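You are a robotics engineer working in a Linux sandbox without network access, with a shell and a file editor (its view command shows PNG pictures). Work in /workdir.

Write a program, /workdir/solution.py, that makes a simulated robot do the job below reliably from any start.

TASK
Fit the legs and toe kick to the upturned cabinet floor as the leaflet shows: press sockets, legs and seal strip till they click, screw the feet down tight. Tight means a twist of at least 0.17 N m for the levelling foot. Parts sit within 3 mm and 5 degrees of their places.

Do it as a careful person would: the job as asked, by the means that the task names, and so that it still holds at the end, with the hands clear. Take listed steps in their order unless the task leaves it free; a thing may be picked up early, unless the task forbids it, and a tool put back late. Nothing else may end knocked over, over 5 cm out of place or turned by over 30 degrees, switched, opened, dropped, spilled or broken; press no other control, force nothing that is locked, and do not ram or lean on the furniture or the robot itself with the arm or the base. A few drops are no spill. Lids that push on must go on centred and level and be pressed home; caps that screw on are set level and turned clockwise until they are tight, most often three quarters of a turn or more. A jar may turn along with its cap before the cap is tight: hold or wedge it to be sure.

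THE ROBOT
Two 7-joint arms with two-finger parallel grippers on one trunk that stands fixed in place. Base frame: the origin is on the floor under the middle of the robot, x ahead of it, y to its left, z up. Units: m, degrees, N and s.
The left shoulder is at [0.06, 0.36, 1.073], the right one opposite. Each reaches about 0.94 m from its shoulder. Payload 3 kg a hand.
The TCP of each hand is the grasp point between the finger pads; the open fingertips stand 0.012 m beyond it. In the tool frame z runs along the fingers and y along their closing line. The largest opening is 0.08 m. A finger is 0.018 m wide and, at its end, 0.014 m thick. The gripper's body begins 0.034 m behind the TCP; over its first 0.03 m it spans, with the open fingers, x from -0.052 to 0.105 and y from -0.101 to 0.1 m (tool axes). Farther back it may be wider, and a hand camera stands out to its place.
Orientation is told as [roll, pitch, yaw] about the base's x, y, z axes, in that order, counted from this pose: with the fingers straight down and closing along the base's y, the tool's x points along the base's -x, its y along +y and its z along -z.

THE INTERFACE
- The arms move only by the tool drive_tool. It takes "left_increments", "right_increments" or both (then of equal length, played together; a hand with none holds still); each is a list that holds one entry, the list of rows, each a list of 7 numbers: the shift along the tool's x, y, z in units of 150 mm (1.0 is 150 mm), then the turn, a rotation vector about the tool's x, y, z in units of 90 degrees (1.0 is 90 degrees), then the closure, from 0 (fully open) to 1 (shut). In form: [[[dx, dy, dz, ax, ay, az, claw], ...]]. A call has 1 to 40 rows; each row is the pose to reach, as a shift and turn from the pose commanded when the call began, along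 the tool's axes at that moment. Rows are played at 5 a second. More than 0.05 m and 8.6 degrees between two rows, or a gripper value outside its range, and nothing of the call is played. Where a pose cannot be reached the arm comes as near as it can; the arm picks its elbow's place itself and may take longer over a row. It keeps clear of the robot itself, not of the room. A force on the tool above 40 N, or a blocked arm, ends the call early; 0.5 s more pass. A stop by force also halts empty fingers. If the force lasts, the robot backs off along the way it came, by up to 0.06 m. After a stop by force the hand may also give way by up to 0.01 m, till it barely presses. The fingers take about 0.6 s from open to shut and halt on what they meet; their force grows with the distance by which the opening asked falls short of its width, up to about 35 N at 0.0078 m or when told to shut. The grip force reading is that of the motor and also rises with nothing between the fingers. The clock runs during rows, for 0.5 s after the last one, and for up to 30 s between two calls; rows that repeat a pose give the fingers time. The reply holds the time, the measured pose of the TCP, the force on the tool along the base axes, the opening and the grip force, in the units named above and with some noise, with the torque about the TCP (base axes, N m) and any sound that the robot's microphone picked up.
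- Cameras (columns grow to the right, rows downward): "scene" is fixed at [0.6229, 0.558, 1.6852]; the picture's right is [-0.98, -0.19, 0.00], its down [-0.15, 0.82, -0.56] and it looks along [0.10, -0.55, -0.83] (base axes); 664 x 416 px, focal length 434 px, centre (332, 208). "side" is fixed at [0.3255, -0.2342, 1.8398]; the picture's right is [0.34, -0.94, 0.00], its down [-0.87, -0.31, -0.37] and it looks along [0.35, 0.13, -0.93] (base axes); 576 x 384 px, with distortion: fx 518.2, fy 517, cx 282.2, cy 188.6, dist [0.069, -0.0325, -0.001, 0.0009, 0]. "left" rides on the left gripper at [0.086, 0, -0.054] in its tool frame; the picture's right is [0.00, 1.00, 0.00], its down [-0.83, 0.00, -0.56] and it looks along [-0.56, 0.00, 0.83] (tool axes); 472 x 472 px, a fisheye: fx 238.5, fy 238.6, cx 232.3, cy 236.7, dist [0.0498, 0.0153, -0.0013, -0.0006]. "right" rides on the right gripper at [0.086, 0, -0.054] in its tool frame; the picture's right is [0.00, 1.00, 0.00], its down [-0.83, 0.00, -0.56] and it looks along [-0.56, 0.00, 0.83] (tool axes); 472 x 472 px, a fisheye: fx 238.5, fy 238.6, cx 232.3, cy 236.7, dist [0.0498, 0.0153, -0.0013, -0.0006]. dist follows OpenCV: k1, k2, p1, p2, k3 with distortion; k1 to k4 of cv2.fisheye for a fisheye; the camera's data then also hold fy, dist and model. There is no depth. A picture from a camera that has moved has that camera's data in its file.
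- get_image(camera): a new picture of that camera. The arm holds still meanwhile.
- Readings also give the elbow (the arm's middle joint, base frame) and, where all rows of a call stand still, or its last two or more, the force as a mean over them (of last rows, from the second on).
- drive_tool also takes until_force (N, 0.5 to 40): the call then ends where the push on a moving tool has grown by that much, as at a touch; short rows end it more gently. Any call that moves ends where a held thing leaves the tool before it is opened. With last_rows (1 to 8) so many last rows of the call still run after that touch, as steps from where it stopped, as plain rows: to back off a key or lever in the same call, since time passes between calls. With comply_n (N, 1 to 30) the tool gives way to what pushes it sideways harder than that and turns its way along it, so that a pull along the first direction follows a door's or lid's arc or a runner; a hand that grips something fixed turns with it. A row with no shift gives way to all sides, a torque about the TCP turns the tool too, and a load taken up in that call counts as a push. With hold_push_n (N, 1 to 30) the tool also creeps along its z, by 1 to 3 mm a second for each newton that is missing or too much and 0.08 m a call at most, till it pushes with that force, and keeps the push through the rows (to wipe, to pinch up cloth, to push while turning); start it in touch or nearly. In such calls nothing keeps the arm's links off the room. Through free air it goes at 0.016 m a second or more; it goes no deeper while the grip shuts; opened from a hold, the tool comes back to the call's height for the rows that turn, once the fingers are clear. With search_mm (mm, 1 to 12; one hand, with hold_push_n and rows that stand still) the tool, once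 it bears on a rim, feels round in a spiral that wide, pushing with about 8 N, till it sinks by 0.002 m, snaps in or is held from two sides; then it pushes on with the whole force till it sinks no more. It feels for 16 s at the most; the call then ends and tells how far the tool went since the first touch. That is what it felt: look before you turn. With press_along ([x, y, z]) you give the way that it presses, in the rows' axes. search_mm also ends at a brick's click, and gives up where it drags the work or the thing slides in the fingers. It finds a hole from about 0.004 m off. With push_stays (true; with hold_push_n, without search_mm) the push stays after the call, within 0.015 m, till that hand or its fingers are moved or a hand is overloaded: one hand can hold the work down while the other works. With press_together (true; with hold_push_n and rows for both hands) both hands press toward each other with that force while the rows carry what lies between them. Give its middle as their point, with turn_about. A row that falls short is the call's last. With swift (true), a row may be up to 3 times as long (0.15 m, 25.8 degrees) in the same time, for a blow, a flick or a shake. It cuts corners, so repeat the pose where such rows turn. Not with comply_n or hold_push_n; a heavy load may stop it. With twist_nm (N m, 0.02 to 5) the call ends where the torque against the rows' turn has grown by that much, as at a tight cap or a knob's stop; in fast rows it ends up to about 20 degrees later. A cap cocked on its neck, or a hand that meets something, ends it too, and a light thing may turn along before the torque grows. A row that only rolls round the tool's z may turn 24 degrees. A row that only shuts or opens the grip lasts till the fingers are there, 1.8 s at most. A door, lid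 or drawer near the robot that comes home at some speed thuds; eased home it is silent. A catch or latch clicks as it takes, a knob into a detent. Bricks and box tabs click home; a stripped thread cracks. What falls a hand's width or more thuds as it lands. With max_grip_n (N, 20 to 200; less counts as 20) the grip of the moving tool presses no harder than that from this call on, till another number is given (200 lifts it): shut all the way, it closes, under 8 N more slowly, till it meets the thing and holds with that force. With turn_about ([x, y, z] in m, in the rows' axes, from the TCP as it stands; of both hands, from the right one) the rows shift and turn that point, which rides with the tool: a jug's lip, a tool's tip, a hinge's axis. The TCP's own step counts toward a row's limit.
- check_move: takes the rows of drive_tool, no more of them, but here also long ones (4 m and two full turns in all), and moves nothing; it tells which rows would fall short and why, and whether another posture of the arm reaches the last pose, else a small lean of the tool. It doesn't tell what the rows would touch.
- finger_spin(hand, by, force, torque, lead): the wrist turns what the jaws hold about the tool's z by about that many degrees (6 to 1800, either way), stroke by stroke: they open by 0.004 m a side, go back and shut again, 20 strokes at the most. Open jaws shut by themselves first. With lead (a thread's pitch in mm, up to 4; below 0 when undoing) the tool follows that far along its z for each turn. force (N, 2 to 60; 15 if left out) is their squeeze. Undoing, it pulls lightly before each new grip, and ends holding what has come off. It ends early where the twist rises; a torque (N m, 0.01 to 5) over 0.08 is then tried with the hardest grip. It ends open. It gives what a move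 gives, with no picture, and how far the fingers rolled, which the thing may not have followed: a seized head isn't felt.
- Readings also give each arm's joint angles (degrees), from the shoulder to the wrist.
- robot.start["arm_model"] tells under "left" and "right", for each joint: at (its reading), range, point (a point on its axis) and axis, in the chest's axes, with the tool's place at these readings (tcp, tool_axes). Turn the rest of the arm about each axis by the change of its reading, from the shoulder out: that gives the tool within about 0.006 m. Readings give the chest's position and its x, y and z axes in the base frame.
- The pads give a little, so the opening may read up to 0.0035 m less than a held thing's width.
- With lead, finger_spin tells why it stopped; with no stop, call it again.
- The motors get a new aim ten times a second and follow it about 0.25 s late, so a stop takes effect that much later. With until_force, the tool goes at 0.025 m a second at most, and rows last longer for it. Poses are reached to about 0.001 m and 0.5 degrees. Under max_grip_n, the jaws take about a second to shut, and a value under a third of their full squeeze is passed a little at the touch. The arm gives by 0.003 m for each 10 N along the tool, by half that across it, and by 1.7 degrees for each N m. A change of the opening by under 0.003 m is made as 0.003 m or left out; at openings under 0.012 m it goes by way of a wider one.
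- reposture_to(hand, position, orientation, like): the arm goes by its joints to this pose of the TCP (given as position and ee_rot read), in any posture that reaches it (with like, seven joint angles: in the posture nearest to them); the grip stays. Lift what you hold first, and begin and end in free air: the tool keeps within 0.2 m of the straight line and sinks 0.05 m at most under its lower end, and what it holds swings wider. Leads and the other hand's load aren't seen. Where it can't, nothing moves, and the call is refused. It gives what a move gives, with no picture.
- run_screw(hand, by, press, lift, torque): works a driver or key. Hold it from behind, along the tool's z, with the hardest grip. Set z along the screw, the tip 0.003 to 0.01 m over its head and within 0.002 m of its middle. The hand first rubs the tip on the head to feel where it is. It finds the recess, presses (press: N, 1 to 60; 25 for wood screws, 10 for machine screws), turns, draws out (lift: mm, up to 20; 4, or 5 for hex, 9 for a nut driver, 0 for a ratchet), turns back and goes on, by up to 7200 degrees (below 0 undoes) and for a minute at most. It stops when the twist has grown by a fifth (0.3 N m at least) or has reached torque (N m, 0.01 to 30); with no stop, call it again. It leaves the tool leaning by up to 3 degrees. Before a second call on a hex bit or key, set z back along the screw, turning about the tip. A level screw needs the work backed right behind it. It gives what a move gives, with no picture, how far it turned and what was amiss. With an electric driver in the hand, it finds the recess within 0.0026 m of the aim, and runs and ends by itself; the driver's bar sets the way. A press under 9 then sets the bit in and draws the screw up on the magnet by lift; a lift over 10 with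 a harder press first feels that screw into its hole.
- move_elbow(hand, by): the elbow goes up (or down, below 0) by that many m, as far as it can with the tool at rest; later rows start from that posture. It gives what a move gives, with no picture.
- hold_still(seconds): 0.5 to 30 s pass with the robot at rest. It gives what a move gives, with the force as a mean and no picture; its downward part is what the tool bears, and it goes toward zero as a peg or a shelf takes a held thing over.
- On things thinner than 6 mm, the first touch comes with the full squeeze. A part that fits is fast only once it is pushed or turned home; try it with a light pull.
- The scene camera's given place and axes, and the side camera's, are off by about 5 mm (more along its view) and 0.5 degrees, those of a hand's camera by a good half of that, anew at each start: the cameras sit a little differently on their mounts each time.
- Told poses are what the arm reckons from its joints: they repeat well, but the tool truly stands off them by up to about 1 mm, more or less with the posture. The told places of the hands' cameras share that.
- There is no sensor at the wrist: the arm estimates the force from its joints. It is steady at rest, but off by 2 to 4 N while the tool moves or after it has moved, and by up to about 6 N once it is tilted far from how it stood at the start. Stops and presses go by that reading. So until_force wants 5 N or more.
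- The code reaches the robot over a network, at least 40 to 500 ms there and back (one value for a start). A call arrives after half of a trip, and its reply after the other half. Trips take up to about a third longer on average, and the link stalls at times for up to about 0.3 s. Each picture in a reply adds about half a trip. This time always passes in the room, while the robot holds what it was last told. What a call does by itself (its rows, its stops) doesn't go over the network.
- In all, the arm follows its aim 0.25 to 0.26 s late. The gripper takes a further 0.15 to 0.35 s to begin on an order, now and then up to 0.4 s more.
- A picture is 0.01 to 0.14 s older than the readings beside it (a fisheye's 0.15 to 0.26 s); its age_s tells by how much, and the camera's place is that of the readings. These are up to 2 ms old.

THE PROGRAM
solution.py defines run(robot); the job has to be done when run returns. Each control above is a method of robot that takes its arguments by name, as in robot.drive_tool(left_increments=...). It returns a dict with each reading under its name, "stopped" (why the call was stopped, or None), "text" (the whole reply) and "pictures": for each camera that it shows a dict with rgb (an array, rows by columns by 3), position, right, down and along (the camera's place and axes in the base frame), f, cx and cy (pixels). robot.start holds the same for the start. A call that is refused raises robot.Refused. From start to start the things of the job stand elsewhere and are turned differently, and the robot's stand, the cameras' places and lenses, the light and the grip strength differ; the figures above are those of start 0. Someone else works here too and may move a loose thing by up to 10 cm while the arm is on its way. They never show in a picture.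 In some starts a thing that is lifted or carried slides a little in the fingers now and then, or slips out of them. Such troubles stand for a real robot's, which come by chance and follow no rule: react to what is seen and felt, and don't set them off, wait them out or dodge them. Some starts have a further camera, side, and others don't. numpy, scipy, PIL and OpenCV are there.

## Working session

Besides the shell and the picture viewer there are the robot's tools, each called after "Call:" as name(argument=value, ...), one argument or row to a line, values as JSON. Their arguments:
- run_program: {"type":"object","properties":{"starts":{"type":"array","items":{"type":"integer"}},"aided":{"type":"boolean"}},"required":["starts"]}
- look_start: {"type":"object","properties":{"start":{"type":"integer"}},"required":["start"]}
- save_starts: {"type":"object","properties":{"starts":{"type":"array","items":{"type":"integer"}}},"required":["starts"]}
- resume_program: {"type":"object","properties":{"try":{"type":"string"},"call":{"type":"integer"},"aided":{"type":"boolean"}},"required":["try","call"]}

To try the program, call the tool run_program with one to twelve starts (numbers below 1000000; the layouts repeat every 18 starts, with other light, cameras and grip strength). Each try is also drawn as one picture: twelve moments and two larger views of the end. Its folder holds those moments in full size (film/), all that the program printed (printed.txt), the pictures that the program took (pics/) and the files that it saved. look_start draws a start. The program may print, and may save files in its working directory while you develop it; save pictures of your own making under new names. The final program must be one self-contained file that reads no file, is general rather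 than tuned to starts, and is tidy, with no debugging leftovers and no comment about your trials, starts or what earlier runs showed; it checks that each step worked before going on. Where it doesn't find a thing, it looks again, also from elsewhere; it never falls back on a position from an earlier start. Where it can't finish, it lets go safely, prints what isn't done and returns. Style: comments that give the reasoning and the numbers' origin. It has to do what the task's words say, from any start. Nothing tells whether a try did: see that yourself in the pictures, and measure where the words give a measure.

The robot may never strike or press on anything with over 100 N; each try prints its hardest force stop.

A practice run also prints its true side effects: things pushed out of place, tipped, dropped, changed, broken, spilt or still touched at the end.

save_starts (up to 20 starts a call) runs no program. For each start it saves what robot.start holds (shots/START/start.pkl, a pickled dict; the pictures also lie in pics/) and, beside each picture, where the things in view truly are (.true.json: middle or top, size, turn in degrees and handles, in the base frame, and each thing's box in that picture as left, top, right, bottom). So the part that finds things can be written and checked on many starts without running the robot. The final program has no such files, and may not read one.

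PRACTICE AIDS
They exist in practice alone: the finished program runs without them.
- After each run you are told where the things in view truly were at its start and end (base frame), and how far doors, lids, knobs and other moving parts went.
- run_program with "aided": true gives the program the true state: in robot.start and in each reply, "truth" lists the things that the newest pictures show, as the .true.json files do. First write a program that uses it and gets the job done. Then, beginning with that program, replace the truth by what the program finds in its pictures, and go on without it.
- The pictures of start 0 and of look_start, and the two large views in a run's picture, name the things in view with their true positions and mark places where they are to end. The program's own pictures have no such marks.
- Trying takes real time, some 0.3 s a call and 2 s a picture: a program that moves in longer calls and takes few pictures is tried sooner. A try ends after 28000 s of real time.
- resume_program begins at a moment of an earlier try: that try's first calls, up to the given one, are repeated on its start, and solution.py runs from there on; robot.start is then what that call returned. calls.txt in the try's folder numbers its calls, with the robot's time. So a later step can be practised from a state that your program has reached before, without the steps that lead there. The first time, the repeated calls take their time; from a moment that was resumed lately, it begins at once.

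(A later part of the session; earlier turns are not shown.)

Call:
run_program(
  starts=[127,128,129,130,131,132,133,134,135,136,137,138],
  aided=true,
)

```text
start 127: the program ran to its end; ended at 1594 s after 811 calls; force stops 1, the hardest at 41 N; side effects: none; picture: runs/061_start127/film.png
truly, at the start (base frame, m): toe kick board middle [0.774, -0.394, 0.76], turned -179.0 degrees; leg socket middle [0.568, 0.317, 0.74], turned 157.0 degrees; leg socket middle [0.768, 0.133, 0.74], turned -166.0 degrees; leg socket middle [0.561, 0.198, 0.74], turned 110.0 degrees; leg socket middle [0.677, 0.357, 0.74], turned -87.0 degrees; cabinet leg middle [0.671, 0.221, 0.736], turned 48.0 degrees; cabinet leg middle [0.785, 0.236, 0.736], turned 95.0 degrees; cabinet leg middle [0.934, 0.252, 0.736], turned 170.0 degrees; cabinet leg middle [0.811, 0.355, 0.736], turned 75.0 degrees; levelling foot middle [0.571, -0.28, 0.736], turned -108.0 degrees; levelling foot middle [0.656, -0.285, 0.736], turned -73.0 degrees; levelling foot middle [0.742, -0.285, 0.736], turned -110.0 degrees; levelling foot middle [0.869, -0.288, 0.736], turned -110.0 degrees; floor seal strip middle [0.68, -0.502, 0.73], turned 0.0 degrees; cabinet floor panel middle [0.688, -0.085, 0.729], turned -90.0 degrees; cabinet leg leaflet middle [0.934, -0.025, 0.853], turned -90.0 degrees
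truly, at the end (base frame, m): toe kick board middle [0.628, -0.085, 0.778], turned -90.0 degrees; leg socket middle [0.772, 0.009, 0.748], turned -180.0 degrees; leg socket middle [0.642, 0.009, 0.748], turned -180.0 degrees; leg socket middle [0.772, -0.181, 0.748], turned 90.0 degrees; leg socket middle [0.642, -0.181, 0.748], turned 180.0 degrees; cabinet leg middle [0.642, 0.009, 0.783], turned 94.0 degrees; cabinet leg middle [0.772, -0.181, 0.783], turned 60.0 degrees; cabinet leg middle [0.642, -0.181, 0.783], turned 109.0 degrees; cabinet leg middle [0.772, 0.009, 0.783], turned -179.0 degrees; levelling foot middle [0.642, 0.009, 0.824], turned 13.0 degrees; levelling foot middle [0.772, -0.181, 0.824], turned 2.0 degrees; levelling foot middle [0.772, 0.009, 0.824], turned 26.0 degrees; levelling foot middle [0.642, -0.181, 0.824], turned 11.0 degrees; floor seal strip middle [0.603, -0.085, 0.819], turned 90.0 degrees; door plank middle [0.655, 0.578, 0.732], turned 0.0 degrees; door plank middle [0.655, 0.503, 0.732], turned 0.0 degrees
Trouble: the leg slipped out of the left hand.
Trouble: the leg did not click.
Trouble: the leg slipped out of the left hand.
All parts are fitted.

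start 128: the program ran to its end; ended at 1388 s after 727 calls; force stops 0; side effects: none; picture: runs/061_start128/film.png
truly, at the start (base frame, m): toe kick board middle [0.835, -0.404, 0.76], turned -2.0 degrees; leg socket middle [0.575, 0.106, 0.74], turned 58.0 degrees; leg socket middle [0.715, 0.319, 0.74], turned 19.0 degrees; leg socket middle [0.637, 0.349, 0.74], turned 171.0 degrees; leg socket middle [0.686, 0.203, 0.74], turned 111.0 degrees; cabinet leg middle [0.69, 0.129, 0.736], turned 2.0 degrees; cabinet leg middle [0.606, 0.26, 0.736], turned -91.0 degrees; cabinet leg middle [0.805, 0.243, 0.736], turned 19.0 degrees; cabinet leg middle [0.876, 0.356, 0.736], turned -41.0 degrees; levelling foot middle [0.611, -0.287, 0.736], turned 30.0 degrees; levelling foot middle [0.721, -0.287, 0.736], turned -70.0 degrees; levelling foot middle [0.628, -0.394, 0.736], turned -101.0 degrees; levelling foot middle [0.827, -0.31, 0.736], turned 26.0 degrees; floor seal strip middle [0.715, -0.488, 0.73], turned 3.0 degrees; cabinet floor panel middle [0.688, -0.085, 0.729], turned -90.0 degrees; cabinet leg leaflet middle [0.93, -0.039, 0.853], turned -90.0 degrees
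truly, at the end (base frame, m): toe kick board middle [0.629, -0.086, 0.778], turned -90.0 degrees; leg socket middle [0.772, 0.009, 0.748], turned 90.0 degrees; leg socket middle [0.642, 0.009, 0.748], turned 0.0 degrees; leg socket middle [0.642, -0.181, 0.748], turned 90.0 degrees; leg socket middle [0.772, -0.181, 0.748], turned 90.0 degrees; cabinet leg middle [0.642, 0.009, 0.783], turned 74.0 degrees; cabinet leg middle [0.772, 0.009, 0.783], turned 45.0 degrees; cabinet leg middle [0.772, -0.181, 0.783], turned 60.0 degrees; cabinet leg middle [0.642, -0.181, 0.783], turned -64.0 degrees; levelling foot middle [0.772, -0.181, 0.824], turned 136.0 degrees; levelling foot middle [0.642, 0.009, 0.824], turned 50.0 degrees; levelling foot middle [0.772, 0.009, 0.824], turned 64.0 degrees; levelling foot middle [0.642, -0.181, 0.824], turned 147.0 degrees; floor seal strip middle [0.604, -0.087, 0.819], turned 90.0 degrees; door plank middle [0.655, 0.578, 0.732], turned 0.0 degrees; door plank middle [0.655, 0.503, 0.732], turned 0.0 degrees
Trouble: the leg slipped out of the right hand.
All parts are fitted.

start 129: the program ran to its end; ended at 1829 s after 760 calls; force stops 0; side effects: none; picture: runs/061_start129/film.png
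truly, at the start (base frame, m): toe kick board middle [0.684, -0.389, 0.76], turned -176.0 degrees; leg socket middle [0.731, 0.275, 0.74], turned 33.0 degrees; leg socket middle [0.693, 0.123, 0.74], turned 85.0 degrees; leg socket middle [0.771, 0.124, 0.74], turned 23.0 degrees; leg socket middle [0.687, 0.357, 0.74], turned 13.0 degrees; cabinet leg middle [0.598, 0.17, 0.736], turned 71.0 degrees; cabinet leg middle [0.931, 0.374, 0.736], turned 160.0 degrees; cabinet leg middle [0.845, 0.251, 0.736], turned -104.0 degrees; cabinet leg middle [0.582, 0.3, 0.736], turned -14.0 degrees; levelling foot middle [0.58, -0.274, 0.736], turned 147.0 degrees; levelling foot middle [0.677, -0.289, 0.736], turned -92.0 degrees; levelling foot middle [0.768, -0.291, 0.736], turned -77.0 degrees; levelling foot middle [0.896, -0.35, 0.736], turned -98.0 degrees; floor seal strip middle [0.761, -0.484, 0.73], turned -4.0 degrees; door plank middle [0.655, 0.428, 0.732], turned 0.0 degrees; cabinet floor panel middle [0.688, -0.085, 0.729], turned -90.0 degrees
truly, at the end (base frame, m): toe kick board middle [0.629, -0.087, 0.778], turned -90.0 degrees; leg socket middle [0.772, -0.181, 0.748], turned 0.0 degrees; leg socket middle [0.772, 0.009, 0.748], turned 90.0 degrees; leg socket middle [0.642, -0.181, 0.748], turned 0.0 degrees; leg socket middle [0.642, 0.009, 0.748], turned 0.0 degrees; cabinet leg middle [0.772, 0.009, 0.783], turned -61.0 degrees; cabinet leg middle [0.642, -0.181, 0.783], turned 89.0 degrees; cabinet leg middle [0.642, 0.009, 0.783], turned 59.0 degrees; cabinet leg middle [0.772, -0.181, 0.783], turned 56.0 degrees; levelling foot middle [0.642, 0.009, 0.824], turned -136.0 degrees; levelling foot middle [0.772, -0.181, 0.824], turned -2.0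 degrees; levelling foot middle [0.772, 0.009, 0.824], turned 61.0 degrees; levelling foot middle [0.642, -0.181, 0.824], turned 67.0 degrees; floor seal strip middle [0.603, -0.087, 0.818], turned 90.0 degrees; door plank middle [0.655, 0.578, 0.732], turned 0.0 degrees; door plank middle [0.655, 0.503, 0.732], turned 0.0 degrees
All parts are fitted.

start 130: the program ran to its end; ended at 1434 s after 721 calls; force stops 0; side effects: none; picture: runs/061_start130/film.png
truly, at the start (base frame, m): toe kick board middle [0.694, -0.403, 0.76], turned 178.0 degrees; leg socket middle [0.688, 0.338, 0.74], turned 41.0 degrees; leg socket middle [0.57, 0.113, 0.74], turned 34.0 degrees; leg socket middle [0.579, 0.208, 0.74], turned 27.0 degrees; leg socket middle [0.572, 0.306, 0.74], turned 163.0 degrees; cabinet leg middle [0.731, 0.132, 0.736], turned -48.0 degrees; cabinet leg middle [0.873, 0.308, 0.736], turned 26.0 degrees; cabinet leg middle [0.755, 0.226, 0.736], turned -128.0 degrees; cabinet leg middle [0.654, 0.209, 0.736], turned -79.0 degrees; levelling foot middle [0.579, -0.321, 0.736], turned 86.0 degrees; levelling foot middle [0.678, -0.322, 0.736], turned -96.0 degrees; levelling foot middle [0.765, -0.311, 0.736], turned -94.0 degrees; levelling foot middle [0.94, -0.31, 0.736], turned -102.0 degrees; floor seal strip middle [0.665, -0.491, 0.73], turned 8.0 degrees; cabinet floor panel middle [0.688, -0.085, 0.729], turned -90.0 degrees; door plank middle [0.655, 0.428, 0.732], turned 0.0 degrees
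truly, at the end (base frame, m): toe kick board middle [0.63, -0.085, 0.778], turned -90.0 degrees; leg socket middle [0.642, -0.18, 0.748], turned -90.0 degrees; leg socket middle [0.772, -0.181, 0.748], turned -1.0 degrees; leg socket middle [0.644, 0.01, 0.748], turned 0.0 degrees; leg socket middle [0.774, 0.009, 0.748], turned 180.0 degrees; cabinet leg middle [0.644, 0.01, 0.783], turned 75.0 degrees; cabinet leg middle [0.642, -0.18, 0.783], turned 61.0 degrees; cabinet leg middle [0.772, -0.181, 0.783], turned 60.0 degrees; cabinet leg middle [0.774, 0.009, 0.783], turned 30.0 degrees; levelling foot middle [0.644, 0.01, 0.824], turned 140.0 degrees; levelling foot middle [0.774, 0.009, 0.824], turned 68.0 degrees; levelling foot middle [0.772, -0.181, 0.824], turned 29.0 degrees; levelling foot middle [0.642, -0.18, 0.824], turned -86.0 degrees; floor seal strip middle [0.604, -0.085, 0.819], turned 90.0 degrees; door plank middle [0.655, 0.578, 0.732], turned 0.0 degrees; door plank middle [0.655, 0.503, 0.732], turned 0.0 degrees
Trouble: the foot is not where it was.
All parts are fitted.

start 131: the program ran to its end; ended at 1629 s after 780 calls; force stops 0; side effects: none; picture: runs/061_start131/film.png
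truly, at the start (base frame, m): toe kick board middle [0.79, -0.484, 0.76], turned 180.0 degrees; leg socket middle [0.741, 0.1, 0.74], turned 60.0 degrees; leg socket middle [0.674, 0.196, 0.74], turned -105.0 degrees; leg socket middle [0.688, 0.299, 0.74], turned -173.0 degrees; leg socket middle [0.91, 0.328, 0.74], turned 113.0 degrees; cabinet leg middle [0.616, 0.061, 0.736], turned -171.0 degrees; cabinet leg middle [0.58, 0.201, 0.736], turned -133.0 degrees; cabinet leg middle [0.774, 0.206, 0.736], turned 171.0 degrees; cabinet leg middle [0.837, 0.081, 0.736], turned 97.0 degrees; levelling foot middle [0.721, -0.399, 0.736], turned -67.0 degrees; levelling foot middle [0.735, -0.323, 0.736], turned -87.0 degrees; levelling foot middle [0.803, -0.37, 0.736], turned -2.0 degrees; levelling foot middle [0.902, -0.366, 0.736], turned -21.0 degrees; floor seal strip middle [0.747, -0.548, 0.73], turned -1.0 degrees; cabinet floor panel middle [0.738, -0.135, 0.729], turned -90.0 degrees
truly, at the end (base frame, m): toe kick board middle [0.679, -0.136, 0.778], turned -90.0 degrees; leg socket middle [0.823, -0.041, 0.748], turned 0.0 degrees; leg socket middle [0.822, -0.231, 0.748], turned -90.0 degrees; leg socket middle [0.693, -0.041, 0.748], turned 180.0 degrees; leg socket middle [0.692, -0.231, 0.748], turned 0.0 degrees; cabinet leg middle [0.693, -0.041, 0.783], turned 74.0 degrees; cabinet leg middle [0.823, -0.041, 0.783], turned 28.0 degrees; cabinet leg middle [0.822, -0.231, 0.783], turned 45.0 degrees; cabinet leg middle [0.692, -0.231, 0.783], turned -153.0 degrees; levelling foot middle [0.823, -0.041, 0.824], turned -52.0 degrees; levelling foot middle [0.693, -0.041, 0.824], turned -26.0 degrees; levelling foot middle [0.822, -0.231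, 0.824], turned 147.0 degrees; levelling foot middle [0.692, -0.231, 0.824], turned 113.0 degrees; floor seal strip middle [0.654, -0.136, 0.819], turned 90.0 degrees; door plank middle [0.705, 0.528, 0.732], turned 0.0 degrees; door plank middle [0.705, 0.453, 0.732], turned 0.0 degrees
Trouble: the leg slipped out of the left hand.
Trouble: the leg slipped out of the left hand.
All parts are fitted.

start 132: the program ran to its end; ended at 1411 s after 678 calls; force stops 0; side effects: none; picture: runs/061_start132/film.png
truly, at the start (base frame, m): toe kick board middle [0.816, -0.4, 0.76], turned -176.0 degrees; leg socket middle [0.726, 0.339, 0.74], turned -105.0 degrees; leg socket middle [0.56, 0.312, 0.74], turned -2.0 degrees; leg socket middle [0.809, 0.323, 0.74], turned 104.0 degrees; leg socket middle [0.78, 0.206, 0.74], turned -167.0 degrees; cabinet leg middle [0.705, 0.252, 0.736], turned -76.0 degrees; cabinet leg middle [0.749, 0.105, 0.736], turned -24.0 degrees; cabinet leg middle [0.918, 0.258, 0.736], turned -51.0 degrees; cabinet leg middle [0.628, 0.107, 0.736], turned 12.0 degrees; levelling foot middle [0.579, -0.347, 0.736], turned 168.0 degrees; levelling foot middle [0.659, -0.312, 0.736], turned -97.0 degrees; levelling foot middle [0.755, -0.278, 0.736], turned -103.0 degrees; levelling foot middle [0.865, -0.29, 0.736], turned -106.0 degrees; floor seal strip middle [0.663, -0.472, 0.73], turned 179.0 degrees; cabinet floor panel middle [0.688, -0.085, 0.729], turned -90.0 degrees; cabinet leg leaflet middle [0.934, -0.025, 0.853], turned -90.0 degrees
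truly, at the end (base frame, m): toe kick board middle [0.629, -0.087, 0.778], turned -90.0 degrees; leg socket middle [0.642, -0.181, 0.748], turned 0.0 degrees; leg socket middle [0.772, 0.009, 0.748], turned 0.0 degrees; leg socket middle [0.772, -0.181, 0.748], turned 0.0 degrees; leg socket middle [0.642, 0.009, 0.748], turned 180.0 degrees; cabinet leg middle [0.772, 0.009, 0.783], turned 30.0 degrees; cabinet leg middle [0.772, -0.181, 0.783], turned 61.0 degrees; cabinet leg middle [0.642, -0.181, 0.783], turned 44.0 degrees; cabinet leg middle [0.642, 0.009, 0.783], turned -75.0 degrees; levelling foot middle [0.772, 0.009, 0.824], turned -162.0 degrees; levelling foot middle [0.642, 0.009, 0.824], turned 23.0 degrees; levelling foot middle [0.772, -0.181, 0.824], turned 17.0 degrees; levelling foot middle [0.642, -0.181, 0.824], turned 30.0 degrees; floor seal strip middle [0.603, -0.087, 0.819], turned -90.0 degrees; door plank middle [0.655, 0.578, 0.732], turned 0.0 degrees; door plank middle [0.655, 0.503, 0.732], turned 0.0 degrees
All parts are fitted.

start 133: the program ran to its end; ended at 1364 s after 710 calls; force stops 0; side effects: none; picture: runs/061_start133/film.png
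truly, at the start (base frame, m): toe kick board middle [0.72, -0.403, 0.76], turned 1.0 degrees; leg socket middle [0.608, 0.094, 0.74], turned 176.0 degrees; leg socket middle [0.862, 0.374, 0.74], turned -59.0 degrees; leg socket middle [0.721, 0.099, 0.74], turned -88.0 degrees; leg socket middle [0.651, 0.319, 0.74], turned 153.0 degrees; cabinet leg middle [0.755, 0.205, 0.736], turned -135.0 degrees; cabinet leg middle [0.658, 0.185, 0.736], turned -17.0 degrees; cabinet leg middle [0.727, 0.321, 0.736], turned 83.0 degrees; cabinet leg middle [0.559, 0.224, 0.736], turned -3.0 degrees; levelling foot middle [0.537, -0.309, 0.736], turned 40.0 degrees; levelling foot middle [0.663, -0.292, 0.736], turned -3.0 degrees; levelling foot middle [0.731, -0.271, 0.736], turned 178.0 degrees; levelling foot middle [0.911, -0.276, 0.736], turned -113.0 degrees; floor seal strip middle [0.66, -0.476, 0.73], turned -176.0 degrees; cabinet floor panel middle [0.688, -0.085, 0.729], turned -90.0 degrees
truly, at the end (base frame, m): toe kick board middle [0.629, -0.087, 0.778], turned -90.0 degrees; leg socket middle [0.772, -0.181, 0.748], turned 90.0 degrees; leg socket middle [0.642, -0.181, 0.748], turned -90.0 degrees; leg socket middle [0.772, 0.009, 0.748], turned 0.0 degrees; leg socket middle [0.642, 0.009, 0.748], turned 90.0 degrees; cabinet leg middle [0.642, 0.009, 0.783], turned 69.0 degrees; cabinet leg middle [0.772, -0.181, 0.783], turned 60.0 degrees; cabinet leg middle [0.642, -0.181, 0.783], turned 60.0 degrees; cabinet leg middle [0.772, 0.009, 0.783], turned -60.0 degrees; levelling foot middle [0.772, 0.009, 0.824], turned -159.0 degrees; levelling foot middle [0.772, -0.181, 0.824], turned -168.0 degrees; levelling foot middle [0.642, 0.009, 0.824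], turned -77.0 degrees; levelling foot middle [0.642, -0.181, 0.824], turned -5.0 degrees; floor seal strip middle [0.603, -0.087, 0.819], turned -90.0 degrees; door plank middle [0.655, 0.578, 0.732], turned 0.0 degrees; door plank middle [0.655, 0.503, 0.732], turned 0.0 degrees
Trouble: the socket slipped out of the left hand.
All parts are fitted.

start 134: the program ran to its end; ended at 1320 s after 713 calls; force stops 0; side effects: none; picture: runs/061_start134/film.png
truly, at the start (base frame, m): toe kick board middle [0.68, -0.393, 0.76], turned -178.0 degrees; leg socket middle [0.816, 0.348, 0.74], turned -81.0 degrees; leg socket middle [0.701, 0.274, 0.74], turned -105.0 degrees; leg socket middle [0.55, 0.223, 0.74], turned 177.0 degrees; leg socket middle [0.785, 0.196, 0.74], turned -160.0 degrees; cabinet leg middle [0.93, 0.313, 0.736], turned -72.0 degrees; cabinet leg middle [0.59, 0.335, 0.736], turned 153.0 degrees; cabinet leg middle [0.567, 0.161, 0.736], turned 143.0 degrees; cabinet leg middle [0.672, 0.167, 0.736], turned -98.0 degrees; levelling foot middle [0.577, -0.301, 0.736], turned 92.0 degrees; levelling foot middle [0.671, -0.309, 0.736], turned -104.0 degrees; levelling foot middle [0.76, -0.301, 0.736], turned -112.0 degrees; levelling foot middle [0.862, -0.305, 0.736], turned 176.0 degrees; floor seal strip middle [0.699, -0.484, 0.73], turned 7.0 degrees; door plank middle [0.655, 0.428, 0.732], turned 0.0 degrees; cabinet floor panel middle [0.688, -0.085, 0.729], turned -90.0 degrees
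truly, at the end (base frame, m): toe kick board middle [0.629, -0.087, 0.778], turned -90.0 degrees; leg socket middle [0.642, -0.181, 0.748], turned -90.0 degrees; leg socket middle [0.772, 0.009, 0.748], turned -90.0 degrees; leg socket middle [0.772, -0.181, 0.748], turned 90.0 degrees; leg socket middle [0.642, 0.009, 0.748], turned 180.0 degrees; cabinet leg middle [0.642, -0.181, 0.783], turned 94.0 degrees; cabinet leg middle [0.642, 0.009, 0.783], turned 165.0 degrees; cabinet leg middle [0.772, 0.009, 0.783], turned -60.0 degrees; cabinet leg middle [0.772, -0.181, 0.783], turned 60.0 degrees; levelling foot middle [0.772, -0.181, 0.824], turned -149.0 degrees; levelling foot middle [0.642, 0.009, 0.824], turned 16.0 degrees; levelling foot middle [0.772, 0.009, 0.824], turned -82.0 degrees; levelling foot middle [0.642, -0.181, 0.824], turned -19.0 degrees; floor seal strip middle [0.604, -0.087, 0.819], turned 90.0 degrees; door plank middle [0.655, 0.578, 0.732], turned 0.0 degrees; door plank middle [0.655, 0.503, 0.732], turned 0.0 degrees
Trouble: the leg is not where it was.
All parts are fitted.

start 135: the program ran to its end; ended at 1351 s after 679 calls; force stops 0; side effects: none; picture: runs/061_start135/film.png
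truly, at the start (base frame, m): toe kick board middle [0.695, -0.393, 0.76], turned -178.0 degrees; leg socket middle [0.568, 0.125, 0.74], turned 178.0 degrees; leg socket middle [0.606, 0.356, 0.74], turned -10.0 degrees; leg socket middle [0.805, 0.375, 0.74], turned 102.0 degrees; leg socket middle [0.786, 0.249, 0.74], turned -164.0 degrees; cabinet leg middle [0.784, 0.143, 0.736], turned -46.0 degrees; cabinet leg middle [0.579, 0.253, 0.736], turned -100.0 degrees; cabinet leg middle [0.659, 0.111, 0.736], turned -130.0 degrees; cabinet leg middle [0.68, 0.222, 0.736], turned -83.0 degrees; levelling foot middle [0.56, -0.284, 0.736], turned -70.0 degrees; levelling foot middle [0.647, -0.278, 0.736], turned 50.0 degrees; levelling foot middle [0.744, -0.301, 0.736], turned -114.0 degrees; levelling foot middle [0.885, -0.345, 0.736], turned -39.0 degrees; floor seal strip middle [0.707, -0.47, 0.73], turned 1.0 degrees; door plank middle [0.655, 0.428, 0.732], turned 0.0 degrees; cabinet leg leaflet middle [0.934, -0.025, 0.853], turned -90.0 degrees
truly, at the end (base frame, m): toe kick board middle [0.629, -0.086, 0.778], turned -90.0 degrees; leg socket middle [0.772, -0.181, 0.748], turned -180.0 degrees; leg socket middle [0.642, -0.181, 0.748], turned -90.0 degrees; leg socket middle [0.772, 0.009, 0.748], turned 90.0 degrees; leg socket middle [0.642, 0.009, 0.748], turned 180.0 degrees; cabinet leg middle [0.772, 0.009, 0.783], turned 42.0 degrees; cabinet leg middle [0.772, -0.181, 0.783], turned 60.0 degrees; cabinet leg middle [0.642, 0.009, 0.783], turned 75.0 degrees; cabinet leg middle [0.642, -0.181, 0.783], turned -62.0 degrees; levelling foot middle [0.772, -0.181, 0.824], turned 35.0 degrees; levelling foot middle [0.642, 0.009, 0.824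], turned 155.0 degrees; levelling foot middle [0.772, 0.009, 0.824], turned 51.0 degrees; levelling foot middle [0.642, -0.181, 0.824], turned 111.0 degrees; floor seal strip middle [0.604, -0.086, 0.819], turned 90.0 degrees; door plank middle [0.655, 0.578, 0.732], turned 0.0 degrees; door plank middle [0.655, 0.503, 0.732], turned 0.0 degrees
Trouble: the leg is not where it was.
All parts are fitted.

start 136: the program ran to its end; ended at 2220 s after 929 calls; force stops 1, the hardest at 40 N; side effects: none; picture: runs/061_start136/film.png
truly, at the start (base frame, m): toe kick board middle [0.682, -0.395, 0.76], turned 178.0 degrees; leg socket middle [0.684, 0.332, 0.74], turned 15.0 degrees; leg socket middle [0.758, 0.195, 0.74], turned -103.0 degrees; leg socket middle [0.615, 0.221, 0.74], turned 15.0 degrees; leg socket middle [0.583, 0.129, 0.74], turned 42.0 degrees; cabinet leg middle [0.578, 0.346, 0.736], turned 132.0 degrees; cabinet leg middle [0.55, 0.22, 0.736], turned 103.0 degrees; cabinet leg middle [0.823, 0.305, 0.736], turned 132.0 degrees; cabinet leg middle [0.934, 0.234, 0.736], turned -3.0 degrees; levelling foot middle [0.586, -0.291, 0.736], turned 50.0 degrees; levelling foot middle [0.681, -0.268, 0.736], turned -90.0 degrees; levelling foot middle [0.778, -0.28, 0.736], turned -80.0 degrees; levelling foot middle [0.913, -0.36, 0.736], turned 57.0 degrees; floor seal strip middle [0.772, -0.478, 0.73], turned -4.0 degrees; cabinet floor panel middle [0.688, -0.085, 0.729], turned -90.0 degrees; cabinet leg leaflet middle [0.934, -0.025, 0.853], turned -90.0 degrees
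truly, at the end (base frame, m): toe kick board middle [0.629, -0.085, 0.778], turned -90.0 degrees; leg socket middle [0.642, 0.009, 0.748], turned 0.0 degrees; leg socket middle [0.772, 0.009, 0.748], turned -90.0 degrees; leg socket middle [0.642, -0.181, 0.748], turned 0.0 degrees; leg socket middle [0.772, -0.181, 0.748], turned 0.0 degrees; cabinet leg middle [0.772, -0.181, 0.783], turned 166.0 degrees; cabinet leg middle [0.772, 0.009, 0.783], turned -63.0 degrees; cabinet leg middle [0.642, 0.009, 0.783], turned -85.0 degrees; cabinet leg middle [0.642, -0.181, 0.783], turned -36.0 degrees; levelling foot middle [0.772, -0.181, 0.824], turned 170.0 degrees; levelling foot middle [0.642, 0.009, 0.824], turned 0.0 degrees; levelling foot middle [0.772, 0.009, 0.824], turned 55.0 degrees; levelling foot middle [0.642, -0.181, 0.824], turned -152.0 degrees; floor seal strip middle [0.604, -0.085, 0.819], turned -90.0 degrees; door plank middle [0.655, 0.578, 0.732], turned 0.0 degrees; door plank middle [0.655, 0.503, 0.732], turned 0.0 degrees
Trouble: the socket slipped out of the left hand.
Trouble: the seal strip slipped out of the right hand.
Trouble: the right arm did not get there (stopped in row 8 (right hand): the arm was blocked; the commanded pose is now the measured one).
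Trouble: the right arm did not get there (stopped in row 3 (right hand): the arm was blocked (forearm on something outside); the commanded pose is now the measured one).
Trouble: the seal strip slipped out of the right hand.
All parts are fitted.

start 137: the program ran to its end; ended at 1408 s after 744 calls; force stops 0; side effects: none; picture: runs/061_start137/film.png
truly, at the start (base frame, m): toe kick board middle [0.695, -0.375, 0.76], turned -178.0 degrees; leg socket middle [0.673, 0.2, 0.74], turned 136.0 degrees; leg socket middle [0.606, 0.108, 0.74], turned 35.0 degrees; leg socket middle [0.735, 0.355, 0.74], turned 120.0 degrees; leg socket middle [0.779, 0.198, 0.74], turned 171.0 degrees; cabinet leg middle [0.771, 0.115, 0.736], turned 149.0 degrees; cabinet leg middle [0.786, 0.284, 0.736], turned 112.0 degrees; cabinet leg middle [0.612, 0.288, 0.736], turned -41.0 degrees; cabinet leg middle [0.93, 0.254, 0.736], turned -77.0 degrees; levelling foot middle [0.579, -0.279, 0.736], turned -4.0 degrees; levelling foot middle [0.658, -0.262, 0.736], turned -91.0 degrees; levelling foot middle [0.737, -0.265, 0.736], turned 84.0 degrees; levelling foot middle [0.917, -0.318, 0.736], turned 7.0 degrees; floor seal strip middle [0.745, -0.463, 0.73], turned 10.0 degrees; cabinet floor panel middle [0.688, -0.085, 0.729], turned -90.0 degrees; door plank middle [0.655, 0.428, 0.732], turned 0.0 degrees
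truly, at the end (base frame, m): toe kick board middle [0.629, -0.087, 0.778], turned -90.0 degrees; leg socket middle [0.772, -0.181, 0.748], turned 90.0 degrees; leg socket middle [0.772, 0.009, 0.748], turned 90.0 degrees; leg socket middle [0.642, -0.181, 0.748], turned -180.0 degrees; leg socket middle [0.642, 0.009, 0.748], turned -179.0 degrees; cabinet leg middle [0.772, -0.181, 0.783], turned 117.0 degrees; cabinet leg middle [0.642, 0.009, 0.783], turned -179.0 degrees; cabinet leg middle [0.772, 0.009, 0.783], turned 45.0 degrees; cabinet leg middle [0.642, -0.181, 0.783], turned 48.0 degrees; levelling foot middle [0.772, 0.009, 0.824], turned 70.0 degrees; levelling foot middle [0.772, -0.181, 0.824], turned -46.0 degrees; levelling foot middle [0.642, 0.009, 0.824], turned -171.0 degrees; levelling foot middle [0.642, -0.181, 0.824], turned 127.0 degrees; floor seal strip middle [0.604, -0.087, 0.819], turned 90.0 degrees; door plank middle [0.655, 0.578, 0.732], turned 0.0 degrees; door plank middle [0.655, 0.503, 0.732], turned 0.0 degrees
Trouble: the leg is not where it was.
All parts are fitted.

start 138: the program ran to its end; ended at 1418 s after 726 calls; force stops 0; side effects: none; picture: runs/061_start138/film.png
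truly, at the start (base frame, m): toe kick board middle [0.681, -0.391, 0.76], turned 179.0 degrees; leg socket middle [0.647, 0.094, 0.74], turned 95.0 degrees; leg socket middle [0.701, 0.345, 0.74], turned -172.0 degrees; leg socket middle [0.904, 0.231, 0.74], turned 75.0 degrees; leg socket middle [0.583, 0.184, 0.74], turned -41.0 degrees; cabinet leg middle [0.719, 0.145, 0.736], turned 76.0 degrees; cabinet leg middle [0.74, 0.225, 0.736], turned -14.0 degrees; cabinet leg middle [0.817, 0.258, 0.736], turned -62.0 degrees; cabinet leg middle [0.832, 0.378, 0.736], turned -45.0 degrees; levelling foot middle [0.586, -0.295, 0.736], turned 32.0 degrees; levelling foot middle [0.667, -0.289, 0.736], turned -86.0 degrees; levelling foot middle [0.913, -0.345, 0.736], turned 98.0 degrees; levelling foot middle [0.773, -0.274, 0.736], turned 98.0 degrees; floor seal strip middle [0.686, -0.467, 0.73], turned -6.0 degrees; cabinet floor panel middle [0.688, -0.085, 0.729], turned -90.0 degrees; door plank middle [0.655, 0.428, 0.732], turned 0.0 degrees
truly, at the end (base frame, m): toe kick board middle [0.629, -0.086, 0.778], turned -90.0 degrees; leg socket middle [0.772, -0.181, 0.748], turned 0.0 degrees; leg socket middle [0.642, 0.009, 0.748], turned 180.0 degrees; leg socket middle [0.642, -0.181, 0.748], turned 90.0 degrees; leg socket middle [0.772, 0.009, 0.748], turned 0.0 degrees; cabinet leg middle [0.772, -0.181, 0.783], turned 61.0 degrees; cabinet leg middle [0.642, 0.009, 0.783], turned 75.0 degrees; cabinet leg middle [0.772, 0.009, 0.783], turned 45.0 degrees; cabinet leg middle [0.642, -0.181, 0.783], turned 60.0 degrees; levelling foot middle [0.772, 0.009, 0.824], turned 62.0 degrees; levelling foot middle [0.642, 0.009, 0.824], turned -10.0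 degrees; levelling foot middle [0.642, -0.181, 0.824], turned -142.0 degrees; levelling foot middle [0.772, -0.181, 0.824], turned -152.0 degrees; floor seal strip middle [0.604, -0.086, 0.819], turned 90.0 degrees; door plank middle [0.655, 0.578, 0.732], turned 0.0 degrees; door plank middle [0.655, 0.503, 0.732], turned 0.0 degrees
Trouble: the socket is not where it was.
All parts are fitted.
```

```bash
cd /workdir/dev; grep -n "Trouble\|ADVANCE" ../runs/061_start136/log.txt | cut -c1-150 | sed -n 8,40p; grep -n "blocked" ../runs/061_start136/log.txt | cut -c1-330
```

```text
186:[ 138  272.4] ADVANCE socket 2
204:[ 150  293.6] ADVANCE socket 2
220:[ 159  310.5] ADVANCE socket 3
235:[ 168  324.7] ADVANCE socket 3
252:[ 178  345.2] ADVANCE leg 0
270:[ 191  375.2] ADVANCE leg 0
294:[ 210  408.6] ADVANCE leg 0
313:[ 221  429.4] ADVANCE leg 1
327:[ 230  446.7] ADVANCE leg 1
355:[ 253  484.6] ADVANCE leg 1
374:[ 264  506.2] ADVANCE leg 2
391:[ 275  526.7] ADVANCE leg 2
405:[ 282  543.6] ADVANCE leg 2
423:[ 295  567.2] ADVANCE leg 2
446:[ 313  599.3] ADVANCE leg 2
465:[ 324  620.3] ADVANCE leg 3
484:[ 334  661.7] ADVANCE leg 3
517:[ 344  710.8] ADVANCE leg 3
532:[ 352  738.9] ADVANCE leg 3
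561:[ 358  781.0] ADVANCE leg 3
575:[ 365  807.9] ADVANCE leg 3
603:[ 370  848.4] ADVANCE leg 3
617:[ 377  870.7] ADVANCE leg 3
645:[ 382  911.4] ADVANCE leg 3
659:[ 389  935.2] ADVANCE leg 3
687:[ 394  975.8] ADVANCE leg 3
701:[ 401  997.6] ADVANCE leg 3
729:[ 406 1038.2] ADVANCE leg 3
743:[ 413 1061.2] ADVANCE leg 3
771:[ 418 1100.5] ADVANCE leg 3
785:[ 425 1124.1] ADVANCE leg 3
813:[ 430 1165.0] ADVANCE leg 3
827:[ 437 1190.5] ADVANCE leg 3
1367:[ 843 2013.7]     . r 8  [ 640.6 -154.2  922.5] [-66.0, -0.2, 180.0] F [0.1, -3.4, 0.3] T [0.06, -0.09, 0.13] o 0.0218 46.1 J [ -52   52   65  118   35   38 -208] Ey -0.53 sw 46 {'the right forearm leant on something, up to 18 N': '', 'stops so far': '2, the hardest at 40 N'} STOP stopped in row 8 (right hand): the arm was 
1368:[ 843 2013.7] PRINT Trouble: the right arm did not get there (stopped in row 8 (right hand): the arm was blocked; the commanded pose is now the measured one).
1371:[ 845 2015.8]     . r 3  [ 639.8 -153.3  928.1] [-66.0, -0.3, 179.9] F [1.8, -4.3, -0.8] T [0.29, 0.05, 0.31] o 0.0218 46.0 J [ -52   52   65  118   35   38 -207] Ey -0.53 sw 46 {'the right forearm leant on something, up to 11 N': '', 'stops so far': '3, the hardest at 40 N'} STOP stopped in row 2 (right hand): the arm was 
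1375:[ 847 2018.4]     . r 8  [ 640.5 -153.5  939.4] [-65.8, -0.5, 179.9] F [0.3, -2.7, -1.3] T [0.2, 0.02, 0.15] o 0.0218 45.4 J [ -53   51   66  118   34   38 -206] Ey -0.53 sw 45 {'the right forearm leant on something, up to 22 N': '', 'stops so far': '4, the hardest at 40 N'} STOP stopped in row 3 (right hand): the arm was b
1376:[ 847 2018.4] PRINT Trouble: the right arm did not get there (stopped in row 3 (right hand): the arm was blocked (forearm on something outside); the commanded pose is now the measured one).
1379:[ 849 2020.6]     . r 3  [ 640.9 -152.6  970.8] [-65.5, -0.5, 179.8] F [1.4, -1.5, -0.3] T [0.14, 0.03, 0.19] o 0.0218 45.5 J [ -55   49   70  119   34   39 -202] Ey -0.53 sw 45 {'the right forearm leant on something, up to 21 N': '', 'stops so far': '5, the hardest at 40 N'} STOP stopped in row 3 (right hand): the arm was 
```

```bash
cd /workdir/dev && grep -n "Trouble" ../runs/061_start127/log.txt | cut -c1-150; grep -H "blocked" ../runs/0{44,45,53,57,59,60}*/log.txt | cut -c1-120 | head
```

```text
237:[ 168  284.3] PRINT Trouble: the leg slipped out of the left hand.
528:[ 382  729.7] PRINT Trouble: the leg did not click.
596:[ 422  830.4] PRINT Trouble: the leg slipped out of the left hand.
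```

```bash
cd /workdir/dev && W=190 ./C 061_start136 324 500 | grep -v "\] \. \|look\|fit \|choose_grasp" | head -70
```

```text
[ 324 620.3] ADVANCE leg 3
[ 324 620.3] found 
[ 324 620.3] > take Grasp(left leg90@[934.6 233.9 736.4] g1 AWKWARD [893.27 235.85 742.11] lean [ -7.53 -48.72] yaw -177.8 cost 31)
[ 334 661.7] hold 50 leg moved [0.3 0.6 0. ] 0.3 sup 0.93
[ 334 661.7] hold 50 leg moved [0.9 0.5 0.4] 2.6 sup 0.69
[ 334 661.7] ADVANCE leg 3
[ 334 661.7] > lay_down left 3
[ 344 710.8] < lay_down None 142.7s 
[ 344 710.8] ADVANCE leg 3
[ 344 710.8] found 
[ 344 710.8] > take Grasp(left leg180@[651.8 144.5 757.3] g1 [652.05 143.86 781.99] lean [9.06 4.23] yaw -65.0 cost 66)
[ 352 738.9] hold 52 leg moved [-0.6 0.1 -0.2] 0.1 sup 0.95
[ 352 738.9] hold 52 leg moved [-0.7 0.1 -0.5] 0.4 sup 0.82
[ 352 738.9] ADVANCE leg 3
[ 352 738.9] > lay_down left 3
[ 358 781.0] < lay_down None 167.2s 
[ 358 781.0] ADVANCE leg 3
[ 358 781.0] found 
[ 358 781.0] > take Grasp(left leg180@[651.8 144.5 757.3] g1 [652.05 143.86 781.99] lean [9.06 4.23] yaw -65.0 cost 66)
[ 365 807.9] hold 54 leg moved [-0.6 0.3 -0.3] 0.2 sup 0.94
[ 365 807.9] hold 54 leg moved [-0.9 0.2 -0.3] 0.1 sup 0.81
[ 365 807.9] ADVANCE leg 3
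[ 365 807.9] > lay_down left 3
[ 370 848.4] < lay_down None 157.0s 
[ 370 848.4] ADVANCE leg 3
[ 370 848.4] found 
[ 370 848.4] > take Grasp(left leg180@[651.8 144.5 757.3] g1 [652.05 143.86 781.99] lean [9.06 4.23] yaw -65.0 cost 66)
[ 377 870.7] hold 56 leg moved [-0.7 0.1 -0.2] 0.1 sup 0.92
[ 377 870.7] hold 56 leg moved [-1.7 0.1 0.2] 0.4 sup 0.78
[ 377 870.7] ADVANCE leg 3
[ 377 870.7] > lay_down left 3
[ 382 911.4] < lay_down None 131.8s 
[ 382 911.4] ADVANCE leg 3
[ 382 911.4] found 
[ 382 911.4] > take Grasp(left leg180@[651.8 144.5 757.3] g1 [652.05 143.86 781.99] lean [9.06 4.23] yaw -65.0 cost 66)
[ 389 935.2] hold 58 leg moved [-1.8 -0.1 0.5] 1.0 sup 0.97
[ 389 935.2] hold 58 leg moved [-1. -0.1 -0.1] 0.6 sup 0.76
[ 389 935.2] ADVANCE leg 3
[ 389 935.2] > lay_down left 3
[ 394 975.8] < lay_down None 144.5s 
[ 394 975.8] ADVANCE leg 3
[ 394 975.8] found 
[ 394 975.8] > take Grasp(left leg180@[651.8 144.5 757.3] g1 [652.05 143.86 781.99] lean [9.06 4.23] yaw -65.0 cost 66)
[ 401 997.6] hold 60 leg moved [-0.8 0.3 -0.7] 0.1 sup 0.97
[ 401 997.6] hold 60 leg moved [-1. 0.3 -0.9] 0.3 sup 0.77
[ 401 997.6] ADVANCE leg 3
[ 401 997.6] > lay_down left 3
[ 406 1038.2] < lay_down None 121.2s 
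[ 406 1038.2] ADVANCE leg 3
[ 406 1038.2] found 
[ 406 1038.2] > take Grasp(left leg180@[651.8 144.5 757.3] g1 [652.05 143.86 781.99] lean [9.06 4.23] yaw -65.0 cost 66)
[ 413 1061.2] hold 62 leg moved [-0.6 0.3 0.3] 0.1 sup 0.94
[ 413 1061.2] hold 62 leg moved [-0.6 0.3 -0.1] 0.6 sup 0.80
[ 413 1061.2] ADVANCE leg 3
[ 413 1061.2] > lay_down left 3
[ 418 1100.5] < lay_down None 141.9s 
[ 418 1100.5] ADVANCE leg 3
[ 418 1100.5] found 
[ 418 1100.5] > take Grasp(left leg180@[651.8 144.5 757.3] g1 [652.05 143.86 781.99] lean [9.06 4.23] yaw -65.0 cost 66)
[ 425 1124.1] hold 64 leg moved [-0.3 0.4 -0.6] 0.1 sup 0.92
[ 425 1124.1] hold 64 leg moved [-1.4 0.3 -0.3] 0.8 sup 0.77
[ 425 1124.1] ADVANCE leg 3
[ 425 1124.1] > lay_down left 3
[ 430 1165.0] < lay_down None 152.2s 
[ 430 1165.0] ADVANCE leg 3
[ 430 1165.0] found 
[ 430 1165.0] > take Grasp(left leg180@[651.8 144.5 757.3] g1 [652.05 143.86 781.99] lean [9.06 4.23] yaw -65.0 cost 66)
[ 437 1190.5] hold 66 leg moved [-0.9 0.3 -0.4] 0.3 sup 0.95
[ 437 1190.5] hold 66 leg moved [-1. 0.2 -0.4] 0.5 sup 0.77
[ 437 1190.5] ADVANCE leg 3
```

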